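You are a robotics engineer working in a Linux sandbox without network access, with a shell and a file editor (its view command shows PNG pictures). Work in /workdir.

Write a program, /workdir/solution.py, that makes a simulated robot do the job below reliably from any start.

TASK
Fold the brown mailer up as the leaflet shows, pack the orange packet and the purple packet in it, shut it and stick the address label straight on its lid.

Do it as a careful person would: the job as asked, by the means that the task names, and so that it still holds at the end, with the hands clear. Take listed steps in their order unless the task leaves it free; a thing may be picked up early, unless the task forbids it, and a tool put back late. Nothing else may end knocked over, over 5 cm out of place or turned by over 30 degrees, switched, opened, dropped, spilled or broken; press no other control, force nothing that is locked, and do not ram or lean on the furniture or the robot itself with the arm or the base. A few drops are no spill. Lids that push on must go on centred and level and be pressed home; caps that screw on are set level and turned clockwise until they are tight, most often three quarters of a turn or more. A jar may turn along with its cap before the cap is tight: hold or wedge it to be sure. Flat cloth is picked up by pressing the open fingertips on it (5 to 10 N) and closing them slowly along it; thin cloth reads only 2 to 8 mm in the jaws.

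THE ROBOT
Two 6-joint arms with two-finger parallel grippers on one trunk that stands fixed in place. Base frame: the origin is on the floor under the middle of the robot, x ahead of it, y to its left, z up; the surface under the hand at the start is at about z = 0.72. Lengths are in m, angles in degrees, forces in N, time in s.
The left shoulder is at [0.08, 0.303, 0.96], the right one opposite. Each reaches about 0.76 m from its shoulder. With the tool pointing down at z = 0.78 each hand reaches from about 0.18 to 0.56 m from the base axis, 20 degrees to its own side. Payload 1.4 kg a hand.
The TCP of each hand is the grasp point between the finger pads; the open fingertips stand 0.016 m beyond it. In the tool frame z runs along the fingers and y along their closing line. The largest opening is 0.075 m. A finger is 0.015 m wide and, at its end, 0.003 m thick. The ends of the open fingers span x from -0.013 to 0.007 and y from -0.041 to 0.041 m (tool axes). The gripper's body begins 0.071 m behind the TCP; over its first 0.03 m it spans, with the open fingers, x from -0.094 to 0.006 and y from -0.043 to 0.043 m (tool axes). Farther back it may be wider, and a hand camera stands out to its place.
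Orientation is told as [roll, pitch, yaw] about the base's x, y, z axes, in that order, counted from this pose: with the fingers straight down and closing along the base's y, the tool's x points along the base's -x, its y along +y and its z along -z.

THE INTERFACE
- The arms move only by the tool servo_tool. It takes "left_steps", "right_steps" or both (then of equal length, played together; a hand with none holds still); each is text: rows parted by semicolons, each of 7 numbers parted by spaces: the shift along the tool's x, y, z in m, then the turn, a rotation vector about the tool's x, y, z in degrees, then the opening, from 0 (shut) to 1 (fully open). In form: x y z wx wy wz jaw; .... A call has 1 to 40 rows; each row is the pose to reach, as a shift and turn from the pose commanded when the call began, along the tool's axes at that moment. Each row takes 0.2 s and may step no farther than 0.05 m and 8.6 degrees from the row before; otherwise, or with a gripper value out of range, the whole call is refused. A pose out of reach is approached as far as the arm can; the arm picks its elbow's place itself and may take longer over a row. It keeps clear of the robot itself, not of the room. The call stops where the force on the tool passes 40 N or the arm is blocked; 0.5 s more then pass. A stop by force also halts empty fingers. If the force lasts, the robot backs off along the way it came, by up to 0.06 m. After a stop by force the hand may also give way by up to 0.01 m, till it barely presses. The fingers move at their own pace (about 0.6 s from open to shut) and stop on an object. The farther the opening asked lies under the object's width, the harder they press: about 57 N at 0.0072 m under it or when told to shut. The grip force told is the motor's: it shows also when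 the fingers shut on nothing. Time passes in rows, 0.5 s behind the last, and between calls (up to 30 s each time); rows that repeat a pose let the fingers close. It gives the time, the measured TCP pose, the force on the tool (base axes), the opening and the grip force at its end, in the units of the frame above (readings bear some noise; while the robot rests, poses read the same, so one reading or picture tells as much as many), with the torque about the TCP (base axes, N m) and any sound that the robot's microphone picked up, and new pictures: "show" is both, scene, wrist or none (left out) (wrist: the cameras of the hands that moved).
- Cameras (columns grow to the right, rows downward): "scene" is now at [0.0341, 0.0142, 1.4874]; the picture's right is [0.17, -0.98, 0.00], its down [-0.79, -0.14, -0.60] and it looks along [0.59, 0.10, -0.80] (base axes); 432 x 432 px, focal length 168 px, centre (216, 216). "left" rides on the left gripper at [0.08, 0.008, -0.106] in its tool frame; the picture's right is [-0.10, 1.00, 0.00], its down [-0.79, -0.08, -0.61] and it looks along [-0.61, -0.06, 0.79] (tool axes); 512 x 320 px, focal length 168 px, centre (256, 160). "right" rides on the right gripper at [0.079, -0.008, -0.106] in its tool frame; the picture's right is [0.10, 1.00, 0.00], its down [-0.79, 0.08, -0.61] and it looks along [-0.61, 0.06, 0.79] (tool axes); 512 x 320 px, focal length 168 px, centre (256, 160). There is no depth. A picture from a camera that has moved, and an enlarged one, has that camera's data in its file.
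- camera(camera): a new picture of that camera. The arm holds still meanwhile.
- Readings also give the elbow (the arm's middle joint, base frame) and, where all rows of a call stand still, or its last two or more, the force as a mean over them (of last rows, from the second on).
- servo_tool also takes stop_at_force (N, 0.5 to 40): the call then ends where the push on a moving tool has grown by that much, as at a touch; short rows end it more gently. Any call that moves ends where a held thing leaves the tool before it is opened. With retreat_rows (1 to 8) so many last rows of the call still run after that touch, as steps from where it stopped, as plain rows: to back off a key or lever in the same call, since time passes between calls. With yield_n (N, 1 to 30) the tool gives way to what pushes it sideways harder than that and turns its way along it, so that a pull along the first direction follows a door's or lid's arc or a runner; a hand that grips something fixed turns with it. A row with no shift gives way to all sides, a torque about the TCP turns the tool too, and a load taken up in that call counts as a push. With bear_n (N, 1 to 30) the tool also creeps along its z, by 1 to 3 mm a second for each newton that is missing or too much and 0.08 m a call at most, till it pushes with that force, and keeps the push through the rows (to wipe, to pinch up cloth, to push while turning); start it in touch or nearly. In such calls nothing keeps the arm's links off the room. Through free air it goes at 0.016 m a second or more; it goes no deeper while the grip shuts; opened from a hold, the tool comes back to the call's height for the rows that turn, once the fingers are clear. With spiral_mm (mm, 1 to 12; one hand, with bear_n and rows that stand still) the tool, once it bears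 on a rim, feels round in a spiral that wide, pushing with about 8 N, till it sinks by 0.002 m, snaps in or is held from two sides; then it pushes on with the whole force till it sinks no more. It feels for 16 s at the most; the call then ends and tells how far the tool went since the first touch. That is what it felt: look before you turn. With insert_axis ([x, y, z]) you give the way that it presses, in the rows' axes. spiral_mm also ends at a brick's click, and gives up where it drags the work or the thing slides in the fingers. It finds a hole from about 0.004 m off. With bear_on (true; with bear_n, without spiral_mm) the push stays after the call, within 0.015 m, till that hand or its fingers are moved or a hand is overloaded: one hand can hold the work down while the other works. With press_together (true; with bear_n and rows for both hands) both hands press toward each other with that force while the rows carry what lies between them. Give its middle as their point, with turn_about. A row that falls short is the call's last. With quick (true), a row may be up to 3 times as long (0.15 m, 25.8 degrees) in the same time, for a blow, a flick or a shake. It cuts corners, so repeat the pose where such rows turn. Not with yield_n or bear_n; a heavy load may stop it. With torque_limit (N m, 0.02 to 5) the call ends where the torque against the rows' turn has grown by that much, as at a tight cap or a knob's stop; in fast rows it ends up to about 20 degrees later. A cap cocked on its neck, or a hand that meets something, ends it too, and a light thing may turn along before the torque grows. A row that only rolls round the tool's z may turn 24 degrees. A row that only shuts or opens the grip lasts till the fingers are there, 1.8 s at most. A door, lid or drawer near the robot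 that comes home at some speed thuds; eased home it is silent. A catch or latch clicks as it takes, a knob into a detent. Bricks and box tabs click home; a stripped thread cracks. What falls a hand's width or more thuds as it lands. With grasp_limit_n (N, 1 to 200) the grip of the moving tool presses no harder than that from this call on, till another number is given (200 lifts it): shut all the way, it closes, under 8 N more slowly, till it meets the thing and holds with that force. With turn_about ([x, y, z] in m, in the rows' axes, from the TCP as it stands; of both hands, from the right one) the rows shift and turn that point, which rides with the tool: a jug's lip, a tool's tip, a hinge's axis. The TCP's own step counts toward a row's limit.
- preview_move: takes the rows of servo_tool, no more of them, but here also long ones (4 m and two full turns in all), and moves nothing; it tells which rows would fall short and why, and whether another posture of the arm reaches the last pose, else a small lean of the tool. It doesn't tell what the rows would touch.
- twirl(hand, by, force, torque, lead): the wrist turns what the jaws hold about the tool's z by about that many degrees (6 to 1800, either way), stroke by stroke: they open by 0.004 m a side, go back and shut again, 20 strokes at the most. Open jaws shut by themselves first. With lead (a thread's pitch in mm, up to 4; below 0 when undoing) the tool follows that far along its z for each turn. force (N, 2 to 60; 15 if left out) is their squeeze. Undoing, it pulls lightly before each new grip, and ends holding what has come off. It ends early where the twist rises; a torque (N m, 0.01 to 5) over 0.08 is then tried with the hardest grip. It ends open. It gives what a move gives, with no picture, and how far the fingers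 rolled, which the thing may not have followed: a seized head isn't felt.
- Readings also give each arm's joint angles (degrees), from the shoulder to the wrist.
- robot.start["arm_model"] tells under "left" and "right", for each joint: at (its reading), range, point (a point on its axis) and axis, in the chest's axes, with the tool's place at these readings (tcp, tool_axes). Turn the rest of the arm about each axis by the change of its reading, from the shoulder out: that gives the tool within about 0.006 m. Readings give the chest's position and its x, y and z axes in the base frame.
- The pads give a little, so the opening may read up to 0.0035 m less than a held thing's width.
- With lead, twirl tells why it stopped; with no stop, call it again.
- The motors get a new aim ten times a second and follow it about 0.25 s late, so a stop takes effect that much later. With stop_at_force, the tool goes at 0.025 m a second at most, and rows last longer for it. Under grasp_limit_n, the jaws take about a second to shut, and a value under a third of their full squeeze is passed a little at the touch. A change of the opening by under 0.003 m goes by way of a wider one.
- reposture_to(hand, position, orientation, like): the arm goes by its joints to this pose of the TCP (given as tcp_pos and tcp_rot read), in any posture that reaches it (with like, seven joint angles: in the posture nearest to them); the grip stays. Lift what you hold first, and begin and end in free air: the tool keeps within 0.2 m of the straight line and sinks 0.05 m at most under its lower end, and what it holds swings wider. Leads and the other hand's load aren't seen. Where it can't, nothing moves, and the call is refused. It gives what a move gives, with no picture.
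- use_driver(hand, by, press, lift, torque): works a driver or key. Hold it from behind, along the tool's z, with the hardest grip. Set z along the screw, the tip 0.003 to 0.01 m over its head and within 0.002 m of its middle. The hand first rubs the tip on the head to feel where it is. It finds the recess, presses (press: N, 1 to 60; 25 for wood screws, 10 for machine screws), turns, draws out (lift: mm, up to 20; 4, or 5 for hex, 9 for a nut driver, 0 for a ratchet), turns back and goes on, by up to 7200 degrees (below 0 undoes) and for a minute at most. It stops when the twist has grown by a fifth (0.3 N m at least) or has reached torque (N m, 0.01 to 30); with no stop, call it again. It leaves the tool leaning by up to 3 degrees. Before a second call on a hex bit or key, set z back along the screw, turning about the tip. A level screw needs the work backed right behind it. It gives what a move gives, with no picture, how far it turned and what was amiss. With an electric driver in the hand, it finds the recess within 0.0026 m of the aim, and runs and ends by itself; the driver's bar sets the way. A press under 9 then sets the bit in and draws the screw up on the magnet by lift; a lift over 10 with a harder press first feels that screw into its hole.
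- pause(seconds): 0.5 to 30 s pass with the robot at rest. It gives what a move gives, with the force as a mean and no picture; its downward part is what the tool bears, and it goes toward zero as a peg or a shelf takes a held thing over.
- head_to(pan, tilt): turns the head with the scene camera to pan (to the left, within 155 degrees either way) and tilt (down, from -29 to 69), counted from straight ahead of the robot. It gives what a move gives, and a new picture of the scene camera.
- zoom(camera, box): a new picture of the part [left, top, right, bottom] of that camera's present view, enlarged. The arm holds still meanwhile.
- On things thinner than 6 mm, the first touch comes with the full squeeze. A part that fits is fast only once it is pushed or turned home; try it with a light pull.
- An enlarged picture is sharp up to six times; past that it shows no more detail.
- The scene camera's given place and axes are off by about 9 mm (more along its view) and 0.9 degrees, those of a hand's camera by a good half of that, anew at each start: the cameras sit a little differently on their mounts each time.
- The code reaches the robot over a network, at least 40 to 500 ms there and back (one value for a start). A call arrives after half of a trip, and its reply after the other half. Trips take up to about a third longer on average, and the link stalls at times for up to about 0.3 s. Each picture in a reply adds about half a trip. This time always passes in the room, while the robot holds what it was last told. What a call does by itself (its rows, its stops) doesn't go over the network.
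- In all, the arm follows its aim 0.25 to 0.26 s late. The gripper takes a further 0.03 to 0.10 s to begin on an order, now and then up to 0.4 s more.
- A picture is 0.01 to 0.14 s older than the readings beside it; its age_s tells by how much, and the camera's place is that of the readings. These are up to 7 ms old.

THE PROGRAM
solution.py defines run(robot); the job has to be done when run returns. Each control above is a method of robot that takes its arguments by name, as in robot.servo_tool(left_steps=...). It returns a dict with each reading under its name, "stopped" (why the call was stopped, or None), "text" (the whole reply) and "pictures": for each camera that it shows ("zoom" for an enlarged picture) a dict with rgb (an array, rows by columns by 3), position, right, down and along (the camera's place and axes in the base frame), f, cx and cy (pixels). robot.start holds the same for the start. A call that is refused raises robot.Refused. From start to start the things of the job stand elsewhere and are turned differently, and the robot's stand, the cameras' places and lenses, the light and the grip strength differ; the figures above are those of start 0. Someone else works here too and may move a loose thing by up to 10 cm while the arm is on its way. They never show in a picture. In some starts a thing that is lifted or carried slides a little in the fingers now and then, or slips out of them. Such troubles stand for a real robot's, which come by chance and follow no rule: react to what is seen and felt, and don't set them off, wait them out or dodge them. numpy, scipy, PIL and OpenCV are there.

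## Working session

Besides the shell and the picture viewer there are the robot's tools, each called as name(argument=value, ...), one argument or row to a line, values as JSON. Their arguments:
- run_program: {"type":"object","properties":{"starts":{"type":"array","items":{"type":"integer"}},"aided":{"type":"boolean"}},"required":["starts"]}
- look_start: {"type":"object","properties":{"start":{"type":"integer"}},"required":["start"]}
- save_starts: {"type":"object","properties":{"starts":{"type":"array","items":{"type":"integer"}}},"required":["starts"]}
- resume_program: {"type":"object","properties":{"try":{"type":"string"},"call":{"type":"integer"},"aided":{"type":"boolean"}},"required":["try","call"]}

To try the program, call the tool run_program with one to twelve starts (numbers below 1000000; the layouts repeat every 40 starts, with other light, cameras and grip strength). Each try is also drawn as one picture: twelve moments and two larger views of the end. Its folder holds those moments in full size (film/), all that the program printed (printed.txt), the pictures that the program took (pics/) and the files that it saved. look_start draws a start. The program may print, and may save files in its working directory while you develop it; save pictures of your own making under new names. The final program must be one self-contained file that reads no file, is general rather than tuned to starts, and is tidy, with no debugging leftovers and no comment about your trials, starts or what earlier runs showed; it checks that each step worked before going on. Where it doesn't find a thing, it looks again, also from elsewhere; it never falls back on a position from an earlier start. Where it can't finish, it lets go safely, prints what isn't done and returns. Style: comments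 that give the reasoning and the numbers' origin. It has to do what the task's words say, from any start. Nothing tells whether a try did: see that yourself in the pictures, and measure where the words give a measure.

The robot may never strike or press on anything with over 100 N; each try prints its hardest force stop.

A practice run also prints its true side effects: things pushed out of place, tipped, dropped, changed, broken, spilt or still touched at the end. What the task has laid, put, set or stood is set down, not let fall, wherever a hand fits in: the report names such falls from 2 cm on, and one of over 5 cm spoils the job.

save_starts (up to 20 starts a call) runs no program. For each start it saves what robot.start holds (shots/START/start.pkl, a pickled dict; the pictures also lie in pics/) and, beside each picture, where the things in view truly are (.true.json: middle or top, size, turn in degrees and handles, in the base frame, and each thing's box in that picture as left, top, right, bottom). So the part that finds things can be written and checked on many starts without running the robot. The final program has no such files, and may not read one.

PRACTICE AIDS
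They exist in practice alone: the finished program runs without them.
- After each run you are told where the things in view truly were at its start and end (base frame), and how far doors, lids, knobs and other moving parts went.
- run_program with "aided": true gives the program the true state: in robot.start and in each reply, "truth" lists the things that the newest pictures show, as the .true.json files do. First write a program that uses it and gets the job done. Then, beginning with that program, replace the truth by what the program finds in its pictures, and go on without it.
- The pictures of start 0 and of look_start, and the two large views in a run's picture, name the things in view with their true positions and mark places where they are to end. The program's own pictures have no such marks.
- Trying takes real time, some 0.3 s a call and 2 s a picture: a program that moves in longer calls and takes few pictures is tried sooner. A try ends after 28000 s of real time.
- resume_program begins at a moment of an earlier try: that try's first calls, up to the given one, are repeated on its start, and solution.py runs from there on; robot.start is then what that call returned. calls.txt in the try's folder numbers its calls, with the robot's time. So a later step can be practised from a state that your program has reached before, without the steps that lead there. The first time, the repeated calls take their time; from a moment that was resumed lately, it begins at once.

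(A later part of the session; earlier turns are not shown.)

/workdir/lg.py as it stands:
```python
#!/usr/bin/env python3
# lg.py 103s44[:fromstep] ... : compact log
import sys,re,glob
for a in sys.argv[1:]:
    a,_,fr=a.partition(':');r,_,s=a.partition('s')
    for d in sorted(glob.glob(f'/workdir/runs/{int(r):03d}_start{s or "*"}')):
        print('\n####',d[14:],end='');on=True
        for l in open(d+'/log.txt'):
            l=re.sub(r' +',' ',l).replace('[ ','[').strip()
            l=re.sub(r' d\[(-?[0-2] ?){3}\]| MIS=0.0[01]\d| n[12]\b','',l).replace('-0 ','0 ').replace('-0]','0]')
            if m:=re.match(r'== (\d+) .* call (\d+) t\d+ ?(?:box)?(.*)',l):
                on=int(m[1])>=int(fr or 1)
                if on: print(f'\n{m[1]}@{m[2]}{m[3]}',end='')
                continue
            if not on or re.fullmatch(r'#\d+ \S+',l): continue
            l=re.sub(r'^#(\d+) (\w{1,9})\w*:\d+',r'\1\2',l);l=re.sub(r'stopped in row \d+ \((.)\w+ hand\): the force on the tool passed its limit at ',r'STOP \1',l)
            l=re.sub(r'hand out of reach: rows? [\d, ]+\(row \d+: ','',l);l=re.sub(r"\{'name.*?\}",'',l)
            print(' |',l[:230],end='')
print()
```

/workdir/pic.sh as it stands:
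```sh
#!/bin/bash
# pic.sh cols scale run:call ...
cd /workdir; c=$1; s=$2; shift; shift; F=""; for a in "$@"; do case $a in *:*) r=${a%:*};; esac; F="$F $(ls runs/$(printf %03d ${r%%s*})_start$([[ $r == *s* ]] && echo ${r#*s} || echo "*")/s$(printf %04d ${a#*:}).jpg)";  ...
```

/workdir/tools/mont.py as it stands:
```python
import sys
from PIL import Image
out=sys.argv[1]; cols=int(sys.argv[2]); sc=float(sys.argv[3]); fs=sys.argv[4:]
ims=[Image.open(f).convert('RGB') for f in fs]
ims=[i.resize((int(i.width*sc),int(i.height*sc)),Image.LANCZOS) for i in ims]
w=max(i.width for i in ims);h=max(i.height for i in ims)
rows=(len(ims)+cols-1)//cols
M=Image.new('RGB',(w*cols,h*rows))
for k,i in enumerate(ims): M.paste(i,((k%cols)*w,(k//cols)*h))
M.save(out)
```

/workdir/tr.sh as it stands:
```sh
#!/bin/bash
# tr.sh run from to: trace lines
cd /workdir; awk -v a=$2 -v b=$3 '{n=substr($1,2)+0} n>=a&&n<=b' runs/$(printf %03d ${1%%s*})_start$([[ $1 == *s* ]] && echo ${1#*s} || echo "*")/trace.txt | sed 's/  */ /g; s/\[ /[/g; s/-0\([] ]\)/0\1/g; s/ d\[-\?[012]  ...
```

resume_program(
  try="134_start84",
  call=404,
  aided=true,
)

```text
start 84: the program ran to its end; ended at 1389 s after 204 calls; force stops 0; side effects: none; picture: runs/140_start84/film.png
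truly, at the start (base frame, m): brown mailer middle [0.482, 0.138, 0.721], turned 153.0 degrees; orange packet middle [0.371, 0.377, 0.728], turned -80.0 degrees; brown mailer inside top [0.48, 0.135, 0.723], turned 153.0 degrees; purple packet middle [0.54, 0.371, 0.728], turned 140.0 degrees; address label middle [0.551, -0.284, 0.795], turned -58.0 degrees; brown mailer right inner wall middle [0.329, 0.217, 0.721], turned to 0.0 degrees (shut 90.0, open 0.0); brown mailer right wall top middle [0.356, 0.203, 0.721], turned to 0.0 degrees (shut 90.0, open 0.0); brown mailer right outer wall middle [0.384, 0.189, 0.721], turned to -0.0 degrees (shut 90.0, open 0.0); brown mailer right front ear middle [0.427, 0.255, 0.721], turned to -0.0 degrees (shut 90.0, open 0.0); brown mailer right back ear middle [0.355, 0.115, 0.721], turned to 0.0 degrees (shut 90.0, open 0.0); brown mailer front wall middle [0.519, 0.209, 0.721], turned to 0.0 degrees (shut 90.0, open 0.0); brown mailer right lid wing middle [0.328, 0.039, 0.721], turned to 0.0 degrees (shut 90.0, open 0.0); brown mailer tuck flap middle [0.375, -0.069, 0.721], turned to -0.0 degrees (shut 90.0, open 0.0); brown mailer back wall middle [0.445, 0.067, 0.721], turned to -0.0 degrees (shut 90.0, open 0.0); brown mailer lid middle [0.41, -0.003, 0.721], turned to -0.0 degrees (shut 90.0, open 0.0); brown mailer left lid wing middle [0.491, -0.045, 0.721], turned to 0.0 degrees (shut 90.0, open 0.0)
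truly, at the end (base frame, m): brown mailer middle [0.346, 0.01, 0.721], turned -52.0 degrees; orange packet middle [0.354, 0.011, 0.731], turned 130.0 degrees; purple packet middle [0.353, 0.01, 0.747], turned 132.0 degrees; address label middle [0.551, -0.284, 0.795], turned -58.0 degrees; brown mailer left lid wing middle [0.3, 0.064, 0.79], turned to 94.2 degrees (shut 90.0, open 0.0); brown mailer left wall top middle [0.296, 0.073, 0.777], turned to 83.4 degrees (shut 90.0, open 0.0); brown mailer left outer wall middle [0.294, 0.076, 0.749], turned to 89.5 degrees (shut 90.0, open 0.0); brown mailer left inner wall middle [0.298, 0.07, 0.75], turned to 95.8 degrees (shut 90.0, open 0.0); brown mailer tuck flap middle [0.303, -0.024, 0.827], turned to 55.7 degrees (shut 90.0, open 0.0); brown mailer right lid wing middle [0.387, -0.047, 0.79], turned to 93.8 degrees (shut 90.0, open 0.0); brown mailer right wall top middle [0.395, -0.053, 0.777], turned to 82.0 degrees (shut 90.0, open 0.0); brown mailer lid middle [0.353, 0.016, 0.806], turned to 53.1 degrees (shut 90.0, open 0.0); brown mailer front wall middle [0.305, -0.022, 0.749], turned to 91.4 degrees (shut 90.0, open 0.0); brown mailer right outer wall middle [0.397, -0.055, 0.749], turned to 89.6 degrees (shut 90.0, open 0.0); brown mailer right inner wall middle [0.393, -0.05, 0.75], turned to 97.2 degrees (shut 90.0, open 0.0); brown mailer right back ear middle [0.418, -0.035, 0.747], turned to 89.5 degrees (shut 90.0, open 0.0)
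truly, parts that move: brown mailer right inner wall turns from 90 (shut) to 0 (open) degrees: 0 at the start, 0 to 97.5 on the way, 97.2 at the end; brown mailer right wall top turns from 90 (shut) to 0 (open) degrees: 0 at the start, 0 to 82 on the way, 82 at the end; brown mailer right outer wall turns from 90 (shut) to 0 (open) degrees: -0 at the start, -0 to 89.6 on the way, 89.6 at the end; brown mailer right front ear turns from 90 (shut) to 0 (open) degrees: -0 at the start, -0 to 89.4 on the way, 89.4 at the end; brown mailer right back ear turns from 90 (shut) to 0 (open) degrees: 0 at the start, 0 to 89.5 on the way, 89.5 at the end; brown mailer front wall turns from 90 (shut) to 0 (open) degrees: 0 at the start, 0 to 91.4 on the way, 91.4 at the end; brown mailer right lid wing turns from 90 (shut) to 0 (open) degrees: 0 at the start, 0 to 94.2 on the way, 93.8 at the end; brown mailer tuck flap turns from 90 (shut) to 0 (open) degrees: -0 at the start, -0.7 to 121.7 on the way, 55.7 at the end
```

```bash
cd /workdir; ./lg.py 140s84:17 | cut -c1-1500; ./tr.sh 140s84 450 560 | grep shut_lid | head -26
```

```text
#### 140_start84
17@404 [382 21] -87 | ! 413 crease_lid:10 right the arm would meet the robot's body; short by 0.004 m and 0.0 degrees) | 418shut_mail d[1 5 2] MIS=0.042 B=91. Lid=29. Tk=38 | 419has_moved mv[-1 -5 -2] | 442shut_mail d[1 -9 -5] Tk=61 | 443has_moved mv[-2 9 6] | 449has_moved Tk=62. | 452hold_down Lid=25/29 | SABOTAGE | ! limit 453 shut_lid:5 right 2 of 9 | 458shut_mail Lid=51. Tk=58 | 484shut_mail d[3 8 -5] Tk=62 Rw=90/94 | 485has_moved mv[-1 -8 5] | 487shut_mail Tk=53 | 491has_moved Tk=53. | 494hold_down F=125/90 | 517shut_mail d[0 -5 -2] F=90. Lid=47. Tk=71 | 518has_moved mv[0 5 3] | 542shut_mail d[2 13 -4] Lid=52. Tk=64 | 543has_moved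 mv[-1 -12 4] | 549has_moved Tk=65/56 | 552hold_down F=123/91 | 574shut_mail d[0 11 -8] F=92 | 575has_moved mv[2 -10 8] | 584hold_down Tk=59 | 603shut_mail d[0 12 -8] Lid=95/53 Tk=86 | 604has_moved mv[2 -12 8] | 606shut_mail Lid=84/53 Tk=91
18@608 [349 7] -52
#453 shut_lid:5 H19 |r [-4 2 159] e[1 -2 3] F[0 0 2] w22.1
#454 shut_lid:6 Lid=86 Tk=35 H18 |r [-3 -50 58] e[-15 19 17] F[3 -3 24] w22.1
#456 shut_lid:8 Lid=53 Tk=50 H17 |r [-4 -28 167] e[1 -1 -2] F[-1 1 -3] w22.3
#460 shut_lid:10 H18 |r [-19 -46 121] e[-1 0 4] F[0 0 2] w46.1
#461 shut_lid:13 d[-1 -5 -1] tilt1 Lid=55 Tk=74 H18 |r [-15 -31 102] e[0 -4 1] F[3 -6 0] w46.2
#462 shut_lid:13 d[-1 -5 -1] H18 |r [-16 -33 100] e[1 -2 1] F[1 -1 2] w46.1
#463 shut_lid:13 d[-3 -6 -3] tilt2 Tk=84 H17 |r [-12 -22 98] e[0 -6 -1] F[4 -7 2] w46.3
#464 shut_lid:13 d[-2 -5 -2] tilt2 H17 |r [-14 -22 100] e[3 -7 -2] F[2 -5 0] w46.3
#465 shut_lid:13 d[-2 -7 -4] Lid=65 Tk=86 H17 |r [-11 -22 85] e[0 -10 -2] F[-1 0 2] w46.2
#466 shut_lid:13 d[-3 -8 -4] H17 |r [-12 -21 86] e[4 -12 -5] F[1 -4 2] w46.2
#467 shut_lid:13 d[0 -8 -3] tilt1 H17 |r [-16 -19 88] e[5 -13 -6] F[3 -4 1] w46.2
#468 shut_lid:13 d[-2 -10 -4] Lid=71 H17 |r [-13 -23 76] e[-2 -7 -2] F[-3 1 2] w46.6
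#469 shut_lid:13 d[-2 -10 -4] H17 |r [-13 -23 76] e[1 -9 -5] F[0 -1 -2] w46.6
#470 shut_lid:13 d[0 -9 -3] H16 |r [-15 -22 78] e[3 -10 -7] F[3 -6 1] w46.4
#471 shut_lid:13 d[-1 -10 -4] Lid=75 Tk=78 H17 |r [-13 -28 68] e[-3 -4 0] F[2 -4 3] w46.2
#472 shut_lid:13 d[-1 -10 -4] H17 |r [-14 -27 69] e[0 -6 -3] F[3 -4 0] w46.2
#473 shut_lid:13 d[1 -9 -3] Tk=79 H17 |r [-16 -27 71] e[1 -8 -4] F[0 0 0] w46.2
#474 shut_lid:13 d[0 -9 -4] Lid=81 Tk=67 H17 |r [-13 -27 63] e[-3 0 2] F[3 -5 2] w46.1
#475 shut_lid:13 d[0 -9 -4] H17 |r [-14 -27 63] e[0 0 1] F[-1 1 2] w46.2
#476 shut_lid:13 d[0 -9 -4] H16 |r [-15 -28 64] e[2 1 0] F[-1 2 -1] w46.2
#477 shut_lid:16 d[-1 -5 -4] Tk=62 H17 |r [-13 -35 62] e[-3 8 4] F[2 -3 2] w62.1
#478 shut_lid:16 d[-2 -3 -4] Lid=84 Tk=60 H17 |r [-13 -42 61] e[-4 11 4] F[2 -2 3] w72.4
#479 shut_lid:16 d[-2 -3 -4] Lid=85 Tk=48 H17 |r [-14 -43 59] e[-5 17 7] F[3 -2 10] w72.3
#480 shut_lid:16 d[-2 -3 -4] Tk=38 H15 |r [-13 -45 57] e[-12 22 12] F[1 0 15] w72.3
#482 shut_lid:18 d[3 8 -5] Lid=53 Tk=51 H17 |r [-16 -54 122] e[2 0 -2] F[0 1 -3] w72.3
#519 shut_lid:10 H17 |r [-17 -41 124] e[0 0 1] F[-1 0 3] w46.0
```

```bash
cd /workdir && ./tr.sh 140s84 519 535; ./tr.sh 133s84 445 447;  ./pic.sh 4 0.9 140s84:517 518 606 607
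```

```text
#519 shut_lid:10 H17 |r [-17 -41 124] e[0 0 1] F[-1 0 3] w46.0
#520 shut_lid:13 tilt3 Lid=53 Tk=78 H16 |r [-15 -28 106] e[0 -4 1] F[1 -7 0] w46.1
#521 shut_lid:13 tilt2 H17 |r [-16 -30 105] e[1 -2 0] F[2 -5 0] w46.2
#522 shut_lid:13 d[-2 -1 -2] tilt1 Lid=56 Tk=86 H16 |r [-12 -20 103] e[0 -8 -1] F[1 -7 1] w46.0
#523 shut_lid:13 d[-2 -1 -2] tilt1 H17 |r [-14 -19 104] e[2 -9 -2] F[-1 -1 1] w46.0
#524 shut_lid:13 d[-3 -3 -3] Lid=68 Tk=90 H17 |r [-11 -25 82] e[1 -14 -6] F[-2 3 -1] w46.2
#525 shut_lid:13 d[-2 -4 -2] tilt1 Tk=93 H16 |r [-14 -22 85] e[4 -17 -8] F[0 -3 -2] w46.2
#526 shut_lid:13 d[0 -5 -1] tilt2 Lid=66 H16 |r [-16 -18 89] e[4 -17 -8] F[0 -2 -1] w46.2
#527 shut_lid:13 d[-2 -6 -2] Lid=73 Tk=88 H17 |r [-14 -24 76] e[-2 -10 -3] F[-1 1 -2] w46.2
#528 shut_lid:13 d[-2 -6 -2] H16 |r [-14 -24 76] e[1 -12 -6] F[2 -3 -1] w46.2
#529 shut_lid:13 d[-1 -7 -1] H15 |r [-15 -23 77] e[2 -14 -8] F[2 -7 -1] w46.2
#530 shut_lid:13 d[-2 -6 -2] Lid=77 Tk=83 H16 |r [-14 -28 68] e[-2 -4 -1] F[0 -1 2] w46.2
#531 shut_lid:13 d[-1 -7 -2] H16 |r [-14 -27 69] e[0 -6 -3] F[0 0 2] w46.2
#532 shut_lid:13 d[-1 -7 -2] H16 |r [-16 -27 69] e[1 -9 -6] F[3 -6 0] w46.3
#533 shut_lid:13 d[-1 -7 -2] Lid=81 Tk=75 H16 |r [-14 -28 63] e[-3 -2 2] F[2 -5 3] w46.2
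#534 shut_lid:13 d[-1 -7 -2] H16 |r [-15 -28 63] e[-1 -1 1] F[0 0 3] w46.2
#535 shut_lid:16 d[-1 -1 -2] Tk=67 H16 |r [-14 -36 62] e[-3 7 3] F[1 -2 2] w61.8
#445 shut_lid:7 H16 |r [-17 -13 150] e[0 0 2] F[1 -1 2] w46.4
#446 shut_lid:9 Lid=39 Tk=86 H16 |r [-16 -12 121] e[-1 -3 2] F[-1 1 4] w46.7
#447 shut_lid:9 Lid=51 Tk=99 H16 |r [-13 -15 101] e[-2 -6 -1] F[-4 4 0] w46.3
```

View /tmp/m.png

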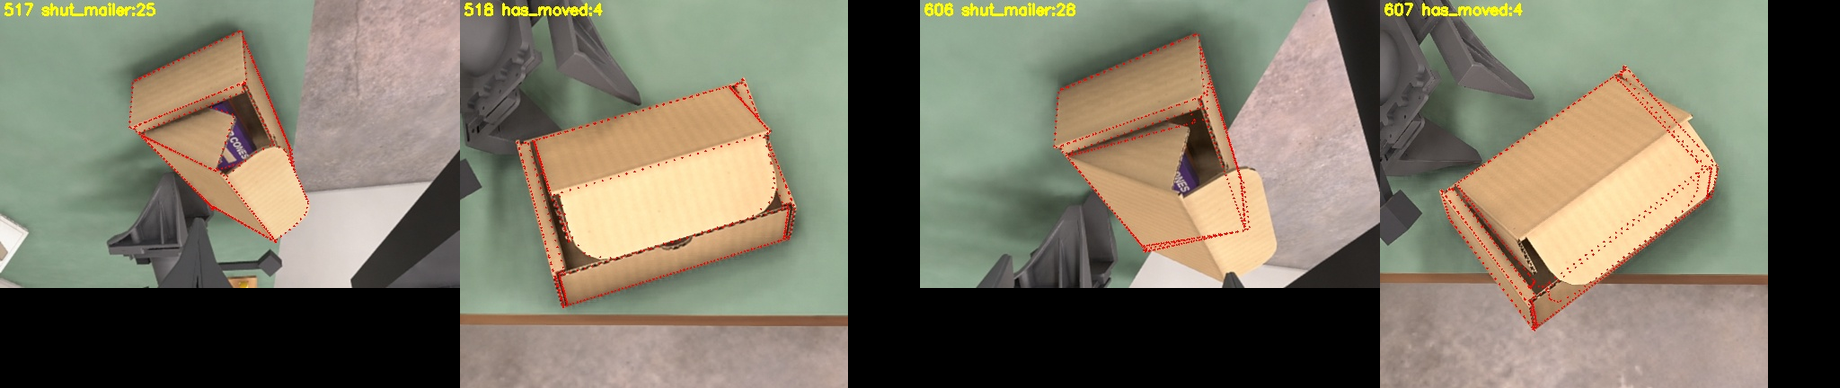

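```bash
cd /workdir && wc -l src/*.py && cat src/85_lid.py && cat src/90_job.py
```

```text
   118 src/10_geometry.py
    70 src/20_kinematics.py
   153 src/30_vision.py
    62 src/40_blank.py
   204 src/45_panels.py
   199 src/50_rig.py
    76 src/60_calibrate.py
   106 src/65_things.py
   129 src/70_bench.py
   170 src/71_placing.py
   225 src/72_walls.py
    48 src/74_ears.py
   162 src/76_sides.py
    28 src/78_flaps.py
    89 src/80_packets.py
    99 src/85_lid.py
   126 src/88_label.py
    72 src/90_job.py
  2136 total
# ----------------------------------------------------------------- the lid

SIDE_VIEW = Pose((160, -35, 205), stance(150, 28, -12))


def fence_in(bench, hand):
    """Stand the open fingers behind the back wall, the lower one on the table: the packed tray
    cannot be held down any more, and this keeps it from being pushed away."""
    stand = placed((48, 57, 0), stance(90, 45, 7), (6, -35 - 3.3, 0))
    hold_down(bench, hand, stand, 70, [stand.shifted((115, 16, 30)), stand.shifted((0, 12, 10))])


def crease_lid(bench, hand, lid):
    """Break the tuck flap's crease and the lid's, in one grip on the flap."""
    def gripping(angle, tuck=0.0, depth=30):
        flap = folded("tuck", lid | {"lid": angle, "tuck": tuck})
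        return Pose(flap @ (0, 257.7 - depth, CARD / 2), flap.R @ rx(-90) @ stance(180, 34, 0))

    above, start = (gripping(lid["lid"], lid["tuck"], depth) for depth in (-15, 30))
    bench.go({hand: [(pose, 40) for pose in (above.shifted((80, -70, 0)), above.shifted(30 * X), start)]})
    bench.go({hand: [start]}, rest=3)
    bench.go({hand: [(gripping(5, a).shifted(3 * Y), 0, (0, 2, -4)) for a in range(11, 72, 15)]}, 8, rest=20)
    bench.go({hand: [(gripping(a, 74 - a).shifted(3 * Y), 0, (0, 1, -4)) for a in range(15, 66, 10)]}, 10, rest=25)
    bench.go({hand: [(gripping(a, 74 - a).shifted(3 * Y), 0, (0, 1, -1)) for a in (55, 45, 36)]}, 12)
    bench.go({hand: [(gripping(36, 38, depth).shifted(3 * Y), 24) for depth in (30, 30, -14)]}, 15)


def fold_tuck(bench, hand, lid):
    """Push the flap's edge toward the lid's hinge: that bends the flap without shutting the lid."""
    def on_edge(angle, tuck, push=0.0, clear=0.0):
        edge = folded("tuck", lid | {"lid": angle, "tuck": tuck}) @ (-12, 257.7 + clear, 0)
        way = unit(folded("back", lid) @ (-12, 107.2, 0) - edge)
        lean = min(20, 252 - lid["back"] - angle - tuck)
        return placed(edge, rx(-lean) @ stance(180, 34, 0), flank(-1, 9)), 0, push * (way - 0.2 * Z)

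    start = on_edge(lid["lid"], lid["tuck"], clear=14)[0]
    bench.go({hand: [start.shifted((60, -25, 35)), start.shifted((0, -12, 15)), start]}, 15)
    for tuck in np.linspace(lid["tuck"], 120, 7)[1:]:
        bench.follow(hand, [on_edge(np.interp(tuck, (lid["tuck"], 70), (lid["lid"], 46)), tuck, 7)])
    bench.rig.wait(SETTING_S)
    end = on_edge(42, 55, clear=10)[0]
    bench.go({hand: [on_edge(44, tuck) for tuck in (105, 85, 70)] + [end, end.shifted(50 * Z)]}, 12)


def shut_lid(bench, hand, lid):
    """The front fingertip steers the flap in behind the front wall while the rear one lowers the lid."""
    def fingers(angle, y, z, opening, lean, push=0.0, down=0.0, least=0):
        """The front tip where it has the lid `angle` from upright; turned on with a lid that is past that."""
        turned = Pose(hinge, rx(max(least, lid["back"] + lid["lid"] - 90 - angle))) @ Pose((0, -54.5, -56))
        pose = turned @ placed((-12, y, z), rx(lean) @ stance(180, 30, 0), (6, opening / 2, 0))
        return pose, opening, turned.R @ (0, push, -down)

    hinge = folded("back", lid) @ (0, 107.2, CARD / 2)
    start, opening, _ = fingers(32, -36, 145, 46, 0, least=-15)
    bench.go({hand: [(start.shifted(z * Z), opening) for z in (45, 0)]})
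    for way in ((37, -38, 119, 46, 0, 2, 3), (49, -37, 101, 46, 8, 3, 5), (58, -36, 80, 46, 16, 4, 5),
                (63, -38, 70, 46, 19, 4, 5), (68, -42, 62, 46, 20, 3, 5), (76, -47, 58, 46, 12, 3, 6)):
        bench.follow(hand, [fingers(*way)])
    # The flap is now 20 mm inside, and the rear finger can move up to the lid's front to press it home.
    for way in ((80, -62, 60, 62, 6, 0, 5), (85, -78, 59, 72, 3, 0, 5), (90, -86, 57, 72, 0, 0, 6), (90, -86, 57, 72, 0, 0, 12)):
        bench.go({hand: [fingers(*way)]}, 7, rest=3)
    bench.rig.wait(SETTING_S)
    bench.go({hand: [fingers(90, -86, z, 72, 0) for z in (58, 120)]}, 10)


def shut_mailer(bench, hand="right"):
    def measure(lid, tuck):
        """From above, the lid's angles hardly show, so the hand looks at them from the side."""
        for _ in attempts(4, "the mailer does not lie still"):
            here, opening = bench.tip(hand), bench.rig.arms[hand].opening
            bench.go({hand: [(Pose((*here.p[:2], max(here.p[2] + 15, 175)), here.R), opening), (SIDE_VIEW, opening)]})
            bench.look(hand, {"lid": lid, "tuck": tuck}, camera=hand)
            if not bench.has_moved():
                break
        # Now that the flap hangs over the side walls, the tray cannot be slid by them; it stays where it is.
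        bench.home = bench.box

    fenced = None
    for _ in attempts(10, "the lid does not stay shut"):
        lid = bench.side(hand)
        if lid["back"] + lid["lid"] > 172:
            break
        if not fenced or not is_at(bench.box, fenced, 7):
            fence_in(bench, OTHER[hand])
            fenced = bench.box
        if lid["lid"] < 20 or lid["tuck"] < 12:
            crease_lid(bench, hand, lid)
            measure(36, 26)
        elif lid["tuck"] < 55:
            fold_tuck(bench, hand, lid)
            measure(36, 70)
        else:
            shut_lid(bench, hand, lid)
            measure(92, 86)
    bench.let_go(OTHER[hand])
    for side in HANDS:
        bench.lock(side, {"front": 88, "back": 89, "lid": 92, "tuck": 86, "wing": 92})


# ----------------------------------------------------------------- the job

def survey(bench):
    rig = bench.rig
    bench.box = find_bearings(rig)
    bench.packets = {colour: find_packet(rig, colour) for colour in PACKET_TINTS}
    loose = [outline_at(packet, PACKET_SHAPE) for packet in bench.packets.values()]
    bench.table = Table(rig.table_picture(), loose + [outline_at(bench.box, BLANK_SHAPE)])


def lay_square(bench):
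    """With its lid up, the mailer needs less room behind it. So it can lie farther back, and as
    near the robot's middle as the things beside it allow, to suit both hands alike."""
    table = bench.table
    packets = table.area([outline_at(packet, PACKET_SHAPE) for packet in bench.packets.values()])
    for y in np.linspace(30, bench.home.p[1], 12):
        bench.home = on_table(max(372, table.edge + 48), y, -90)
        if not any((cells * table.area([outline_at(bench.home, np.minimum(room, (np.inf, 110)))])).any()
                   for cells, room in ((packets, LOW_ROOM), (table.taken, HIGH_ROOM))):
            break
    square_up(bench)


def recentre(bench):
    """The tray needs less room than the blank did, so it can go where the lid is easiest to reach."""
    bench.home = on_table(max(402, bench.table.edge + 66), np.clip(bench.box.p[1], 5, 55), -92)
    square_up(bench, 12)


STEPS = [("find the things", survey),
         ("lay the mailer ready", lay_ready),
         ("raise the front wall", raise_front_wall),
         ("lift the back wall", break_back_crease),
         ("raise the back wall", raise_back_wall),
         ("square the mailer up", lay_square),
         ("turn the right ears in", turn_ears, "right"),
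         ("turn the left ears in", turn_ears, "left"),
         ("raise the left wall", raise_side, "left"),
         ("roll the left wall over", roll_side, "left"),
         ("raise the right wall", raise_side, "right"),
         ("roll the right wall over", roll_side, "right"),
         ("square the tray up", recentre),
         ("fold the right wing", fold_wing, "right"),
         ("fold the left wing", fold_wing, "left"),
         ("pack the orange packet", pack, "orange", 0),
         ("pack the purple packet", pack, "purple", 1),
         ("shut the lid", shut_mailer),
         ("stick the label on", stick_label)]


def withdraw(bench, hand):
    """Set down what the hand still carries, let go, and take the hand up and away."""
    rig = bench.rig
    bench.let_go(hand)
    if rig.width(hand) > rig.arms[hand].opening + PACKET[1] / 2:
        rig.move(5, stop_at_force=8, **{hand: rig.tip(hand).shifted(-80 * Z)})
    here, opening = rig.tip(hand), min(rig.width(hand) + 25, FULL_OPENING)
    rig.move(15, **{hand: [(here, opening), here.shifted(max(0, TABLE_Z + 200 - here.p[2]) * Z)]})
    rig.park(hand)


def run(robot):
    bench = Bench(Rig(robot))
    for done, (_, step, *arguments) in enumerate(STEPS):
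        try:
            step(bench, *arguments)
        except (Failed, robot.Refused) as trouble:
            print(f"Stopped because {trouble}. Not done: " + ", ".join(name for name, *_ in STEPS[done:]))
            for hand in sorted(HANDS, key=lambda hand: hand in bench.ways_out):
                with suppress(robot.Refused):
                    withdraw(bench, hand)
            return
```

```bash
cd /workdir && cat src/70_bench.py && cat mk.sh sum.sh && cat dev/ed.py
```

```text
# --------------------------------------------------------------- the bench

def stance(heading, out=0.0, back=0.0):
    """A hand's axes over the mailer: see hand_at; it leans `out` toward +x and `back` toward +y."""
    return hand_at((0, 0, 0), heading, np.hypot(out, back), atan2(back, out)).R


def placed(point, axes, spot=(0, 0, 0)):
    """The hand pose with these axes that brings `spot`, in the tips' frame, to `point`."""
    return Pose(point - axes @ spot, axes)


def flank(side, depth):
    """A spot on the outer face of a shut finger, which is 3.3 mm thick and tapers by 1 in 5."""
    return np.array([0, side * (3.3 + 0.2 * depth), -depth])


def front_edge(depth):
    return np.array([6.0, 0, -depth])


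# How far, in degrees, a crease may be from where it is believed to be: lying flat or locked,
# lifted with its parent but never bent, bent earlier, and just worked on.
FIRM, FRESH, LOOSE, UNKNOWN = 0.3, 3, 5, 30
ASIDE = Pose((170, -35, 120), stance(135, 30, -12))     # where a hand waits, out of the camera's way


class Bench:
    """The mailer as last seen, and moves in its frame. These are written for the right hand and
    the right side of the mailer, and mirrored for the left."""

    def __init__(self, rig):
        self.rig = rig
        self.box = self.home = self.table = self.packets = None
        self.angles = dict.fromkeys(FOLDS, 0.0)
        self.beliefs = dict.fromkeys(FOLDS, (0.0, FIRM))
        self.ways_out = {}

    def side(self, hand):
        """The angles of the middle panels and of those on this hand's side, by kind."""
        return {kind: self.angles[panel_name(kind, hand)] for kind in CREASES}

    def look(self, hand="right", bent=None, camera="scene"):
        """Measure the mailer's place and angles; `bent` tells where the last step should have left creases."""
        for free in set(HANDS) - set(self.ways_out):
            self.rig.get_in_step(free)
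        bent = {panel_name(kind, hand): angle for kind, angle in (bent or {}).items()}
        lifted = set(bent)
        for name in FOLDS:
            if PARENT[name] in lifted:
                lifted.add(name)
                # Ears and wings may get bent by the way; the long creases of the lid do not.
                if self.beliefs[name] == (0.0, FIRM) and name not in ("lid", "tuck"):
                    self.beliefs[name] = 0.0, FRESH
        self.beliefs |= {name: (angle, UNKNOWN) for name, angle in bent.items()}
        shape, misfit = self.fit(camera, self.box, bent, 40)
        if misfit > 0.02 and camera == "scene":
            # The mailer may have been moved out of the picture, and a wide one tells where to.
            shape, misfit = min((shape, misfit), self.fit(camera, self.fit(camera, self.box, bent, 160)[0].box, bent, 40),
                                key=lambda fitted: fitted[1])
            if misfit > 0.1:
                raise Failed("the mailer does not look as it should")
        if shape.box.p[0] < self.table.edge:
            raise Failed("the mailer is no longer on the table")
        self.angles = shape.angles
        if camera == "scene":
            self.box = shape.box
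        self.beliefs |= {name: (shape.angles[name], LOOSE) for name in FOLDS if self.beliefs[name][1] > FRESH}
        return self.side(hand)

    def fit(self, camera, box, bent, margin):
        place = [*box.p[:2], box.yaw]
        expected, spread = np.array([(value, 10) for value in place] + list(self.beliefs.values())).T
        likely, before = (np.array(place + list(angles.values())) for angles in (self.angles | bent, self.angles))
        picture = self.rig.close_up(np.vstack([Shape(likely).rim(), Shape(before).rim()]), margin, camera)
        fit = Fit(picture, self.table.card_on_mat(picture), expected, spread)
        state = fit.solve(likely, before)
        return Shape(state), fit.misfit(state)

    @staticmethod
    def mirrored(hand, pose):
        flip = -SIDE[hand]
        return Pose(pose.p * (flip, 1, 1), np.diag([flip, 1, 1]) @ pose.R @ np.diag([1, flip, 1]))

    def tip(self, hand):
        return self.mirrored(hand, self.box.inverse() @ self.rig.tip(hand))

    def waypoint(self, hand, pose, opening=0.0, force=(0, 0, 0)):
        force = self.box.R @ (np.array(force) * (-SIDE[hand], 1, 1))
        return pushing(hand, self.box @ self.mirrored(hand, pose), force), opening

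    def go(self, paths, step=25.0, **options):
        """`paths` gives each hand's waypoints: a pose (fingers shut), or (pose, opening[, force])."""
        return self.rig.move(step, **options, **{
            hand: [self.waypoint(hand, *(point if isinstance(point, tuple) else (point,))) for point in path]
            for hand, path in paths.items()})

    def has_moved(self):
        """Measure the mailer's place alone."""
        before, beliefs = self.box, self.beliefs
        self.beliefs = {name: (angle, FIRM) for name, angle in self.angles.items()}
        self.look()
        self.beliefs = beliefs
        return not is_at(self.box, before, 6)

    def lock(self, hand, angles):
        for kind, angle in angles.items():
            self.angles[panel_name(kind, hand)], self.beliefs[panel_name(kind, hand)] = angle, (angle, FIRM)

    def let_go(self, hand):
        if hand in self.ways_out:
            self.go({hand: [(self.tip(hand).shifted(3 * Z), self.rig.arms[hand].opening), *self.ways_out.pop(hand)]})
            self.rig.get_in_step(hand)

    def follow(self, hand, path, most=5.0):
        """Go through (pose, opening, force) waypoints one by one. Where the tips lag, because the
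        card resists more than `force`, lean on harder, by up to `most` N."""
        axes, extra = self.box.R * (-SIDE[hand], 1, 1), np.zeros(3)
        for pose, opening, force in path:
            for _ in range(3):
                self.go({hand: [(pose, opening, force + extra)]}, 10)
                lag = pose.p - self.tip(hand).p
                # The added 1 mm per N keeps the stiff direction, along the hand, from taking all the force.
                extra += np.linalg.solve(axes.T @ give(hand, self.rig.tip(hand)) @ axes + np.eye(3), lag)
                extra *= min(1, most / (np.linalg.norm(extra) + 1e-9))
                if np.linalg.norm(lag) < 4:
                    break


#!/bin/bash
# dev build: src + harness [+ experiment file].  mk.sh [run-number first-step [stop-step]] ; X=file adds an experiment
cd /workdir; cat src/*.py dev/harness.py $X > solution.py
if [ -n "$2" ]; then D=$(basename runs/$(printf %03d ${1%%s*})_start$([[ $1 == *s* ]] && echo ${1#*s} || echo "*")); echo "RESUME=('$D',$2)" >> solution.py; echo $D $(python3 -c "import pickle;print(pickle.load(open('runs/$D/state_$2.pkl','rb'))[0])"); fi
[ -n "$3" ] && echo "STOP=$3" >> solution.py
[ -n "$STOP" ] && echo "STOP=$STOP" >> solution.py
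python3 -c "exec(open('solution.py').read())"
#!/bin/bash
cd /workdir; N=${1:-$(ls runs | tail -1 | cut -c1-3)}; for d in runs/${N}_*; do echo $d $(grep "^==" $d/log.txt | tail -1) $(grep -E "^EXC|^label" $d/log.txt | cut -c1-70); done
import glob,re
def sub(a,b,n=1):
    hits=[f for f in glob.glob('/workdir/src/*.py') if a in open(f).read()];assert len(hits)==1,(a,hits)
    s=open(hits[0]).read();assert s.count(a)==n,(a,s.count(a));open(hits[0],'w').write(s.replace(a,b))
def redef(text):
    """replace the top-level or method definition of that name"""
    text=text.strip('\n');m=re.match(r'( *)(def|class) (\w+)',text);ind=m[1]
    pat=re.compile(rf'^{ind}{m[2]} {m[3]}\b.*\n(?:(?:{ind} +.*)?\n)*',re.M)
    hits=[f for f in glob.glob('/workdir/src/*.py') if pat.search(open(f).read())];assert len(hits)==1,(m[3],hits)
    s=open(hits[0]).read();assert len(pat.findall(s))==1;o=pat.search(s);tail=len(o[0])-len(o[0].rstrip('\n'))
    open(hits[0],'w').write(s[:o.start()]+text+'\n'*tail+s[o.end():])
def undef(name,ind=''):
    pat=re.compile(rf'^{ind}def {name}\b.*\n(?:(?:{ind} +.*)?\n)*',re.M)
    hits=[f for f in glob.glob('/workdir/src/*.py') if pat.search(open(f).read())];assert len(hits)==1
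    s=open(hits[0]).read();open(hits[0],'w').write(pat.sub('',s))
```

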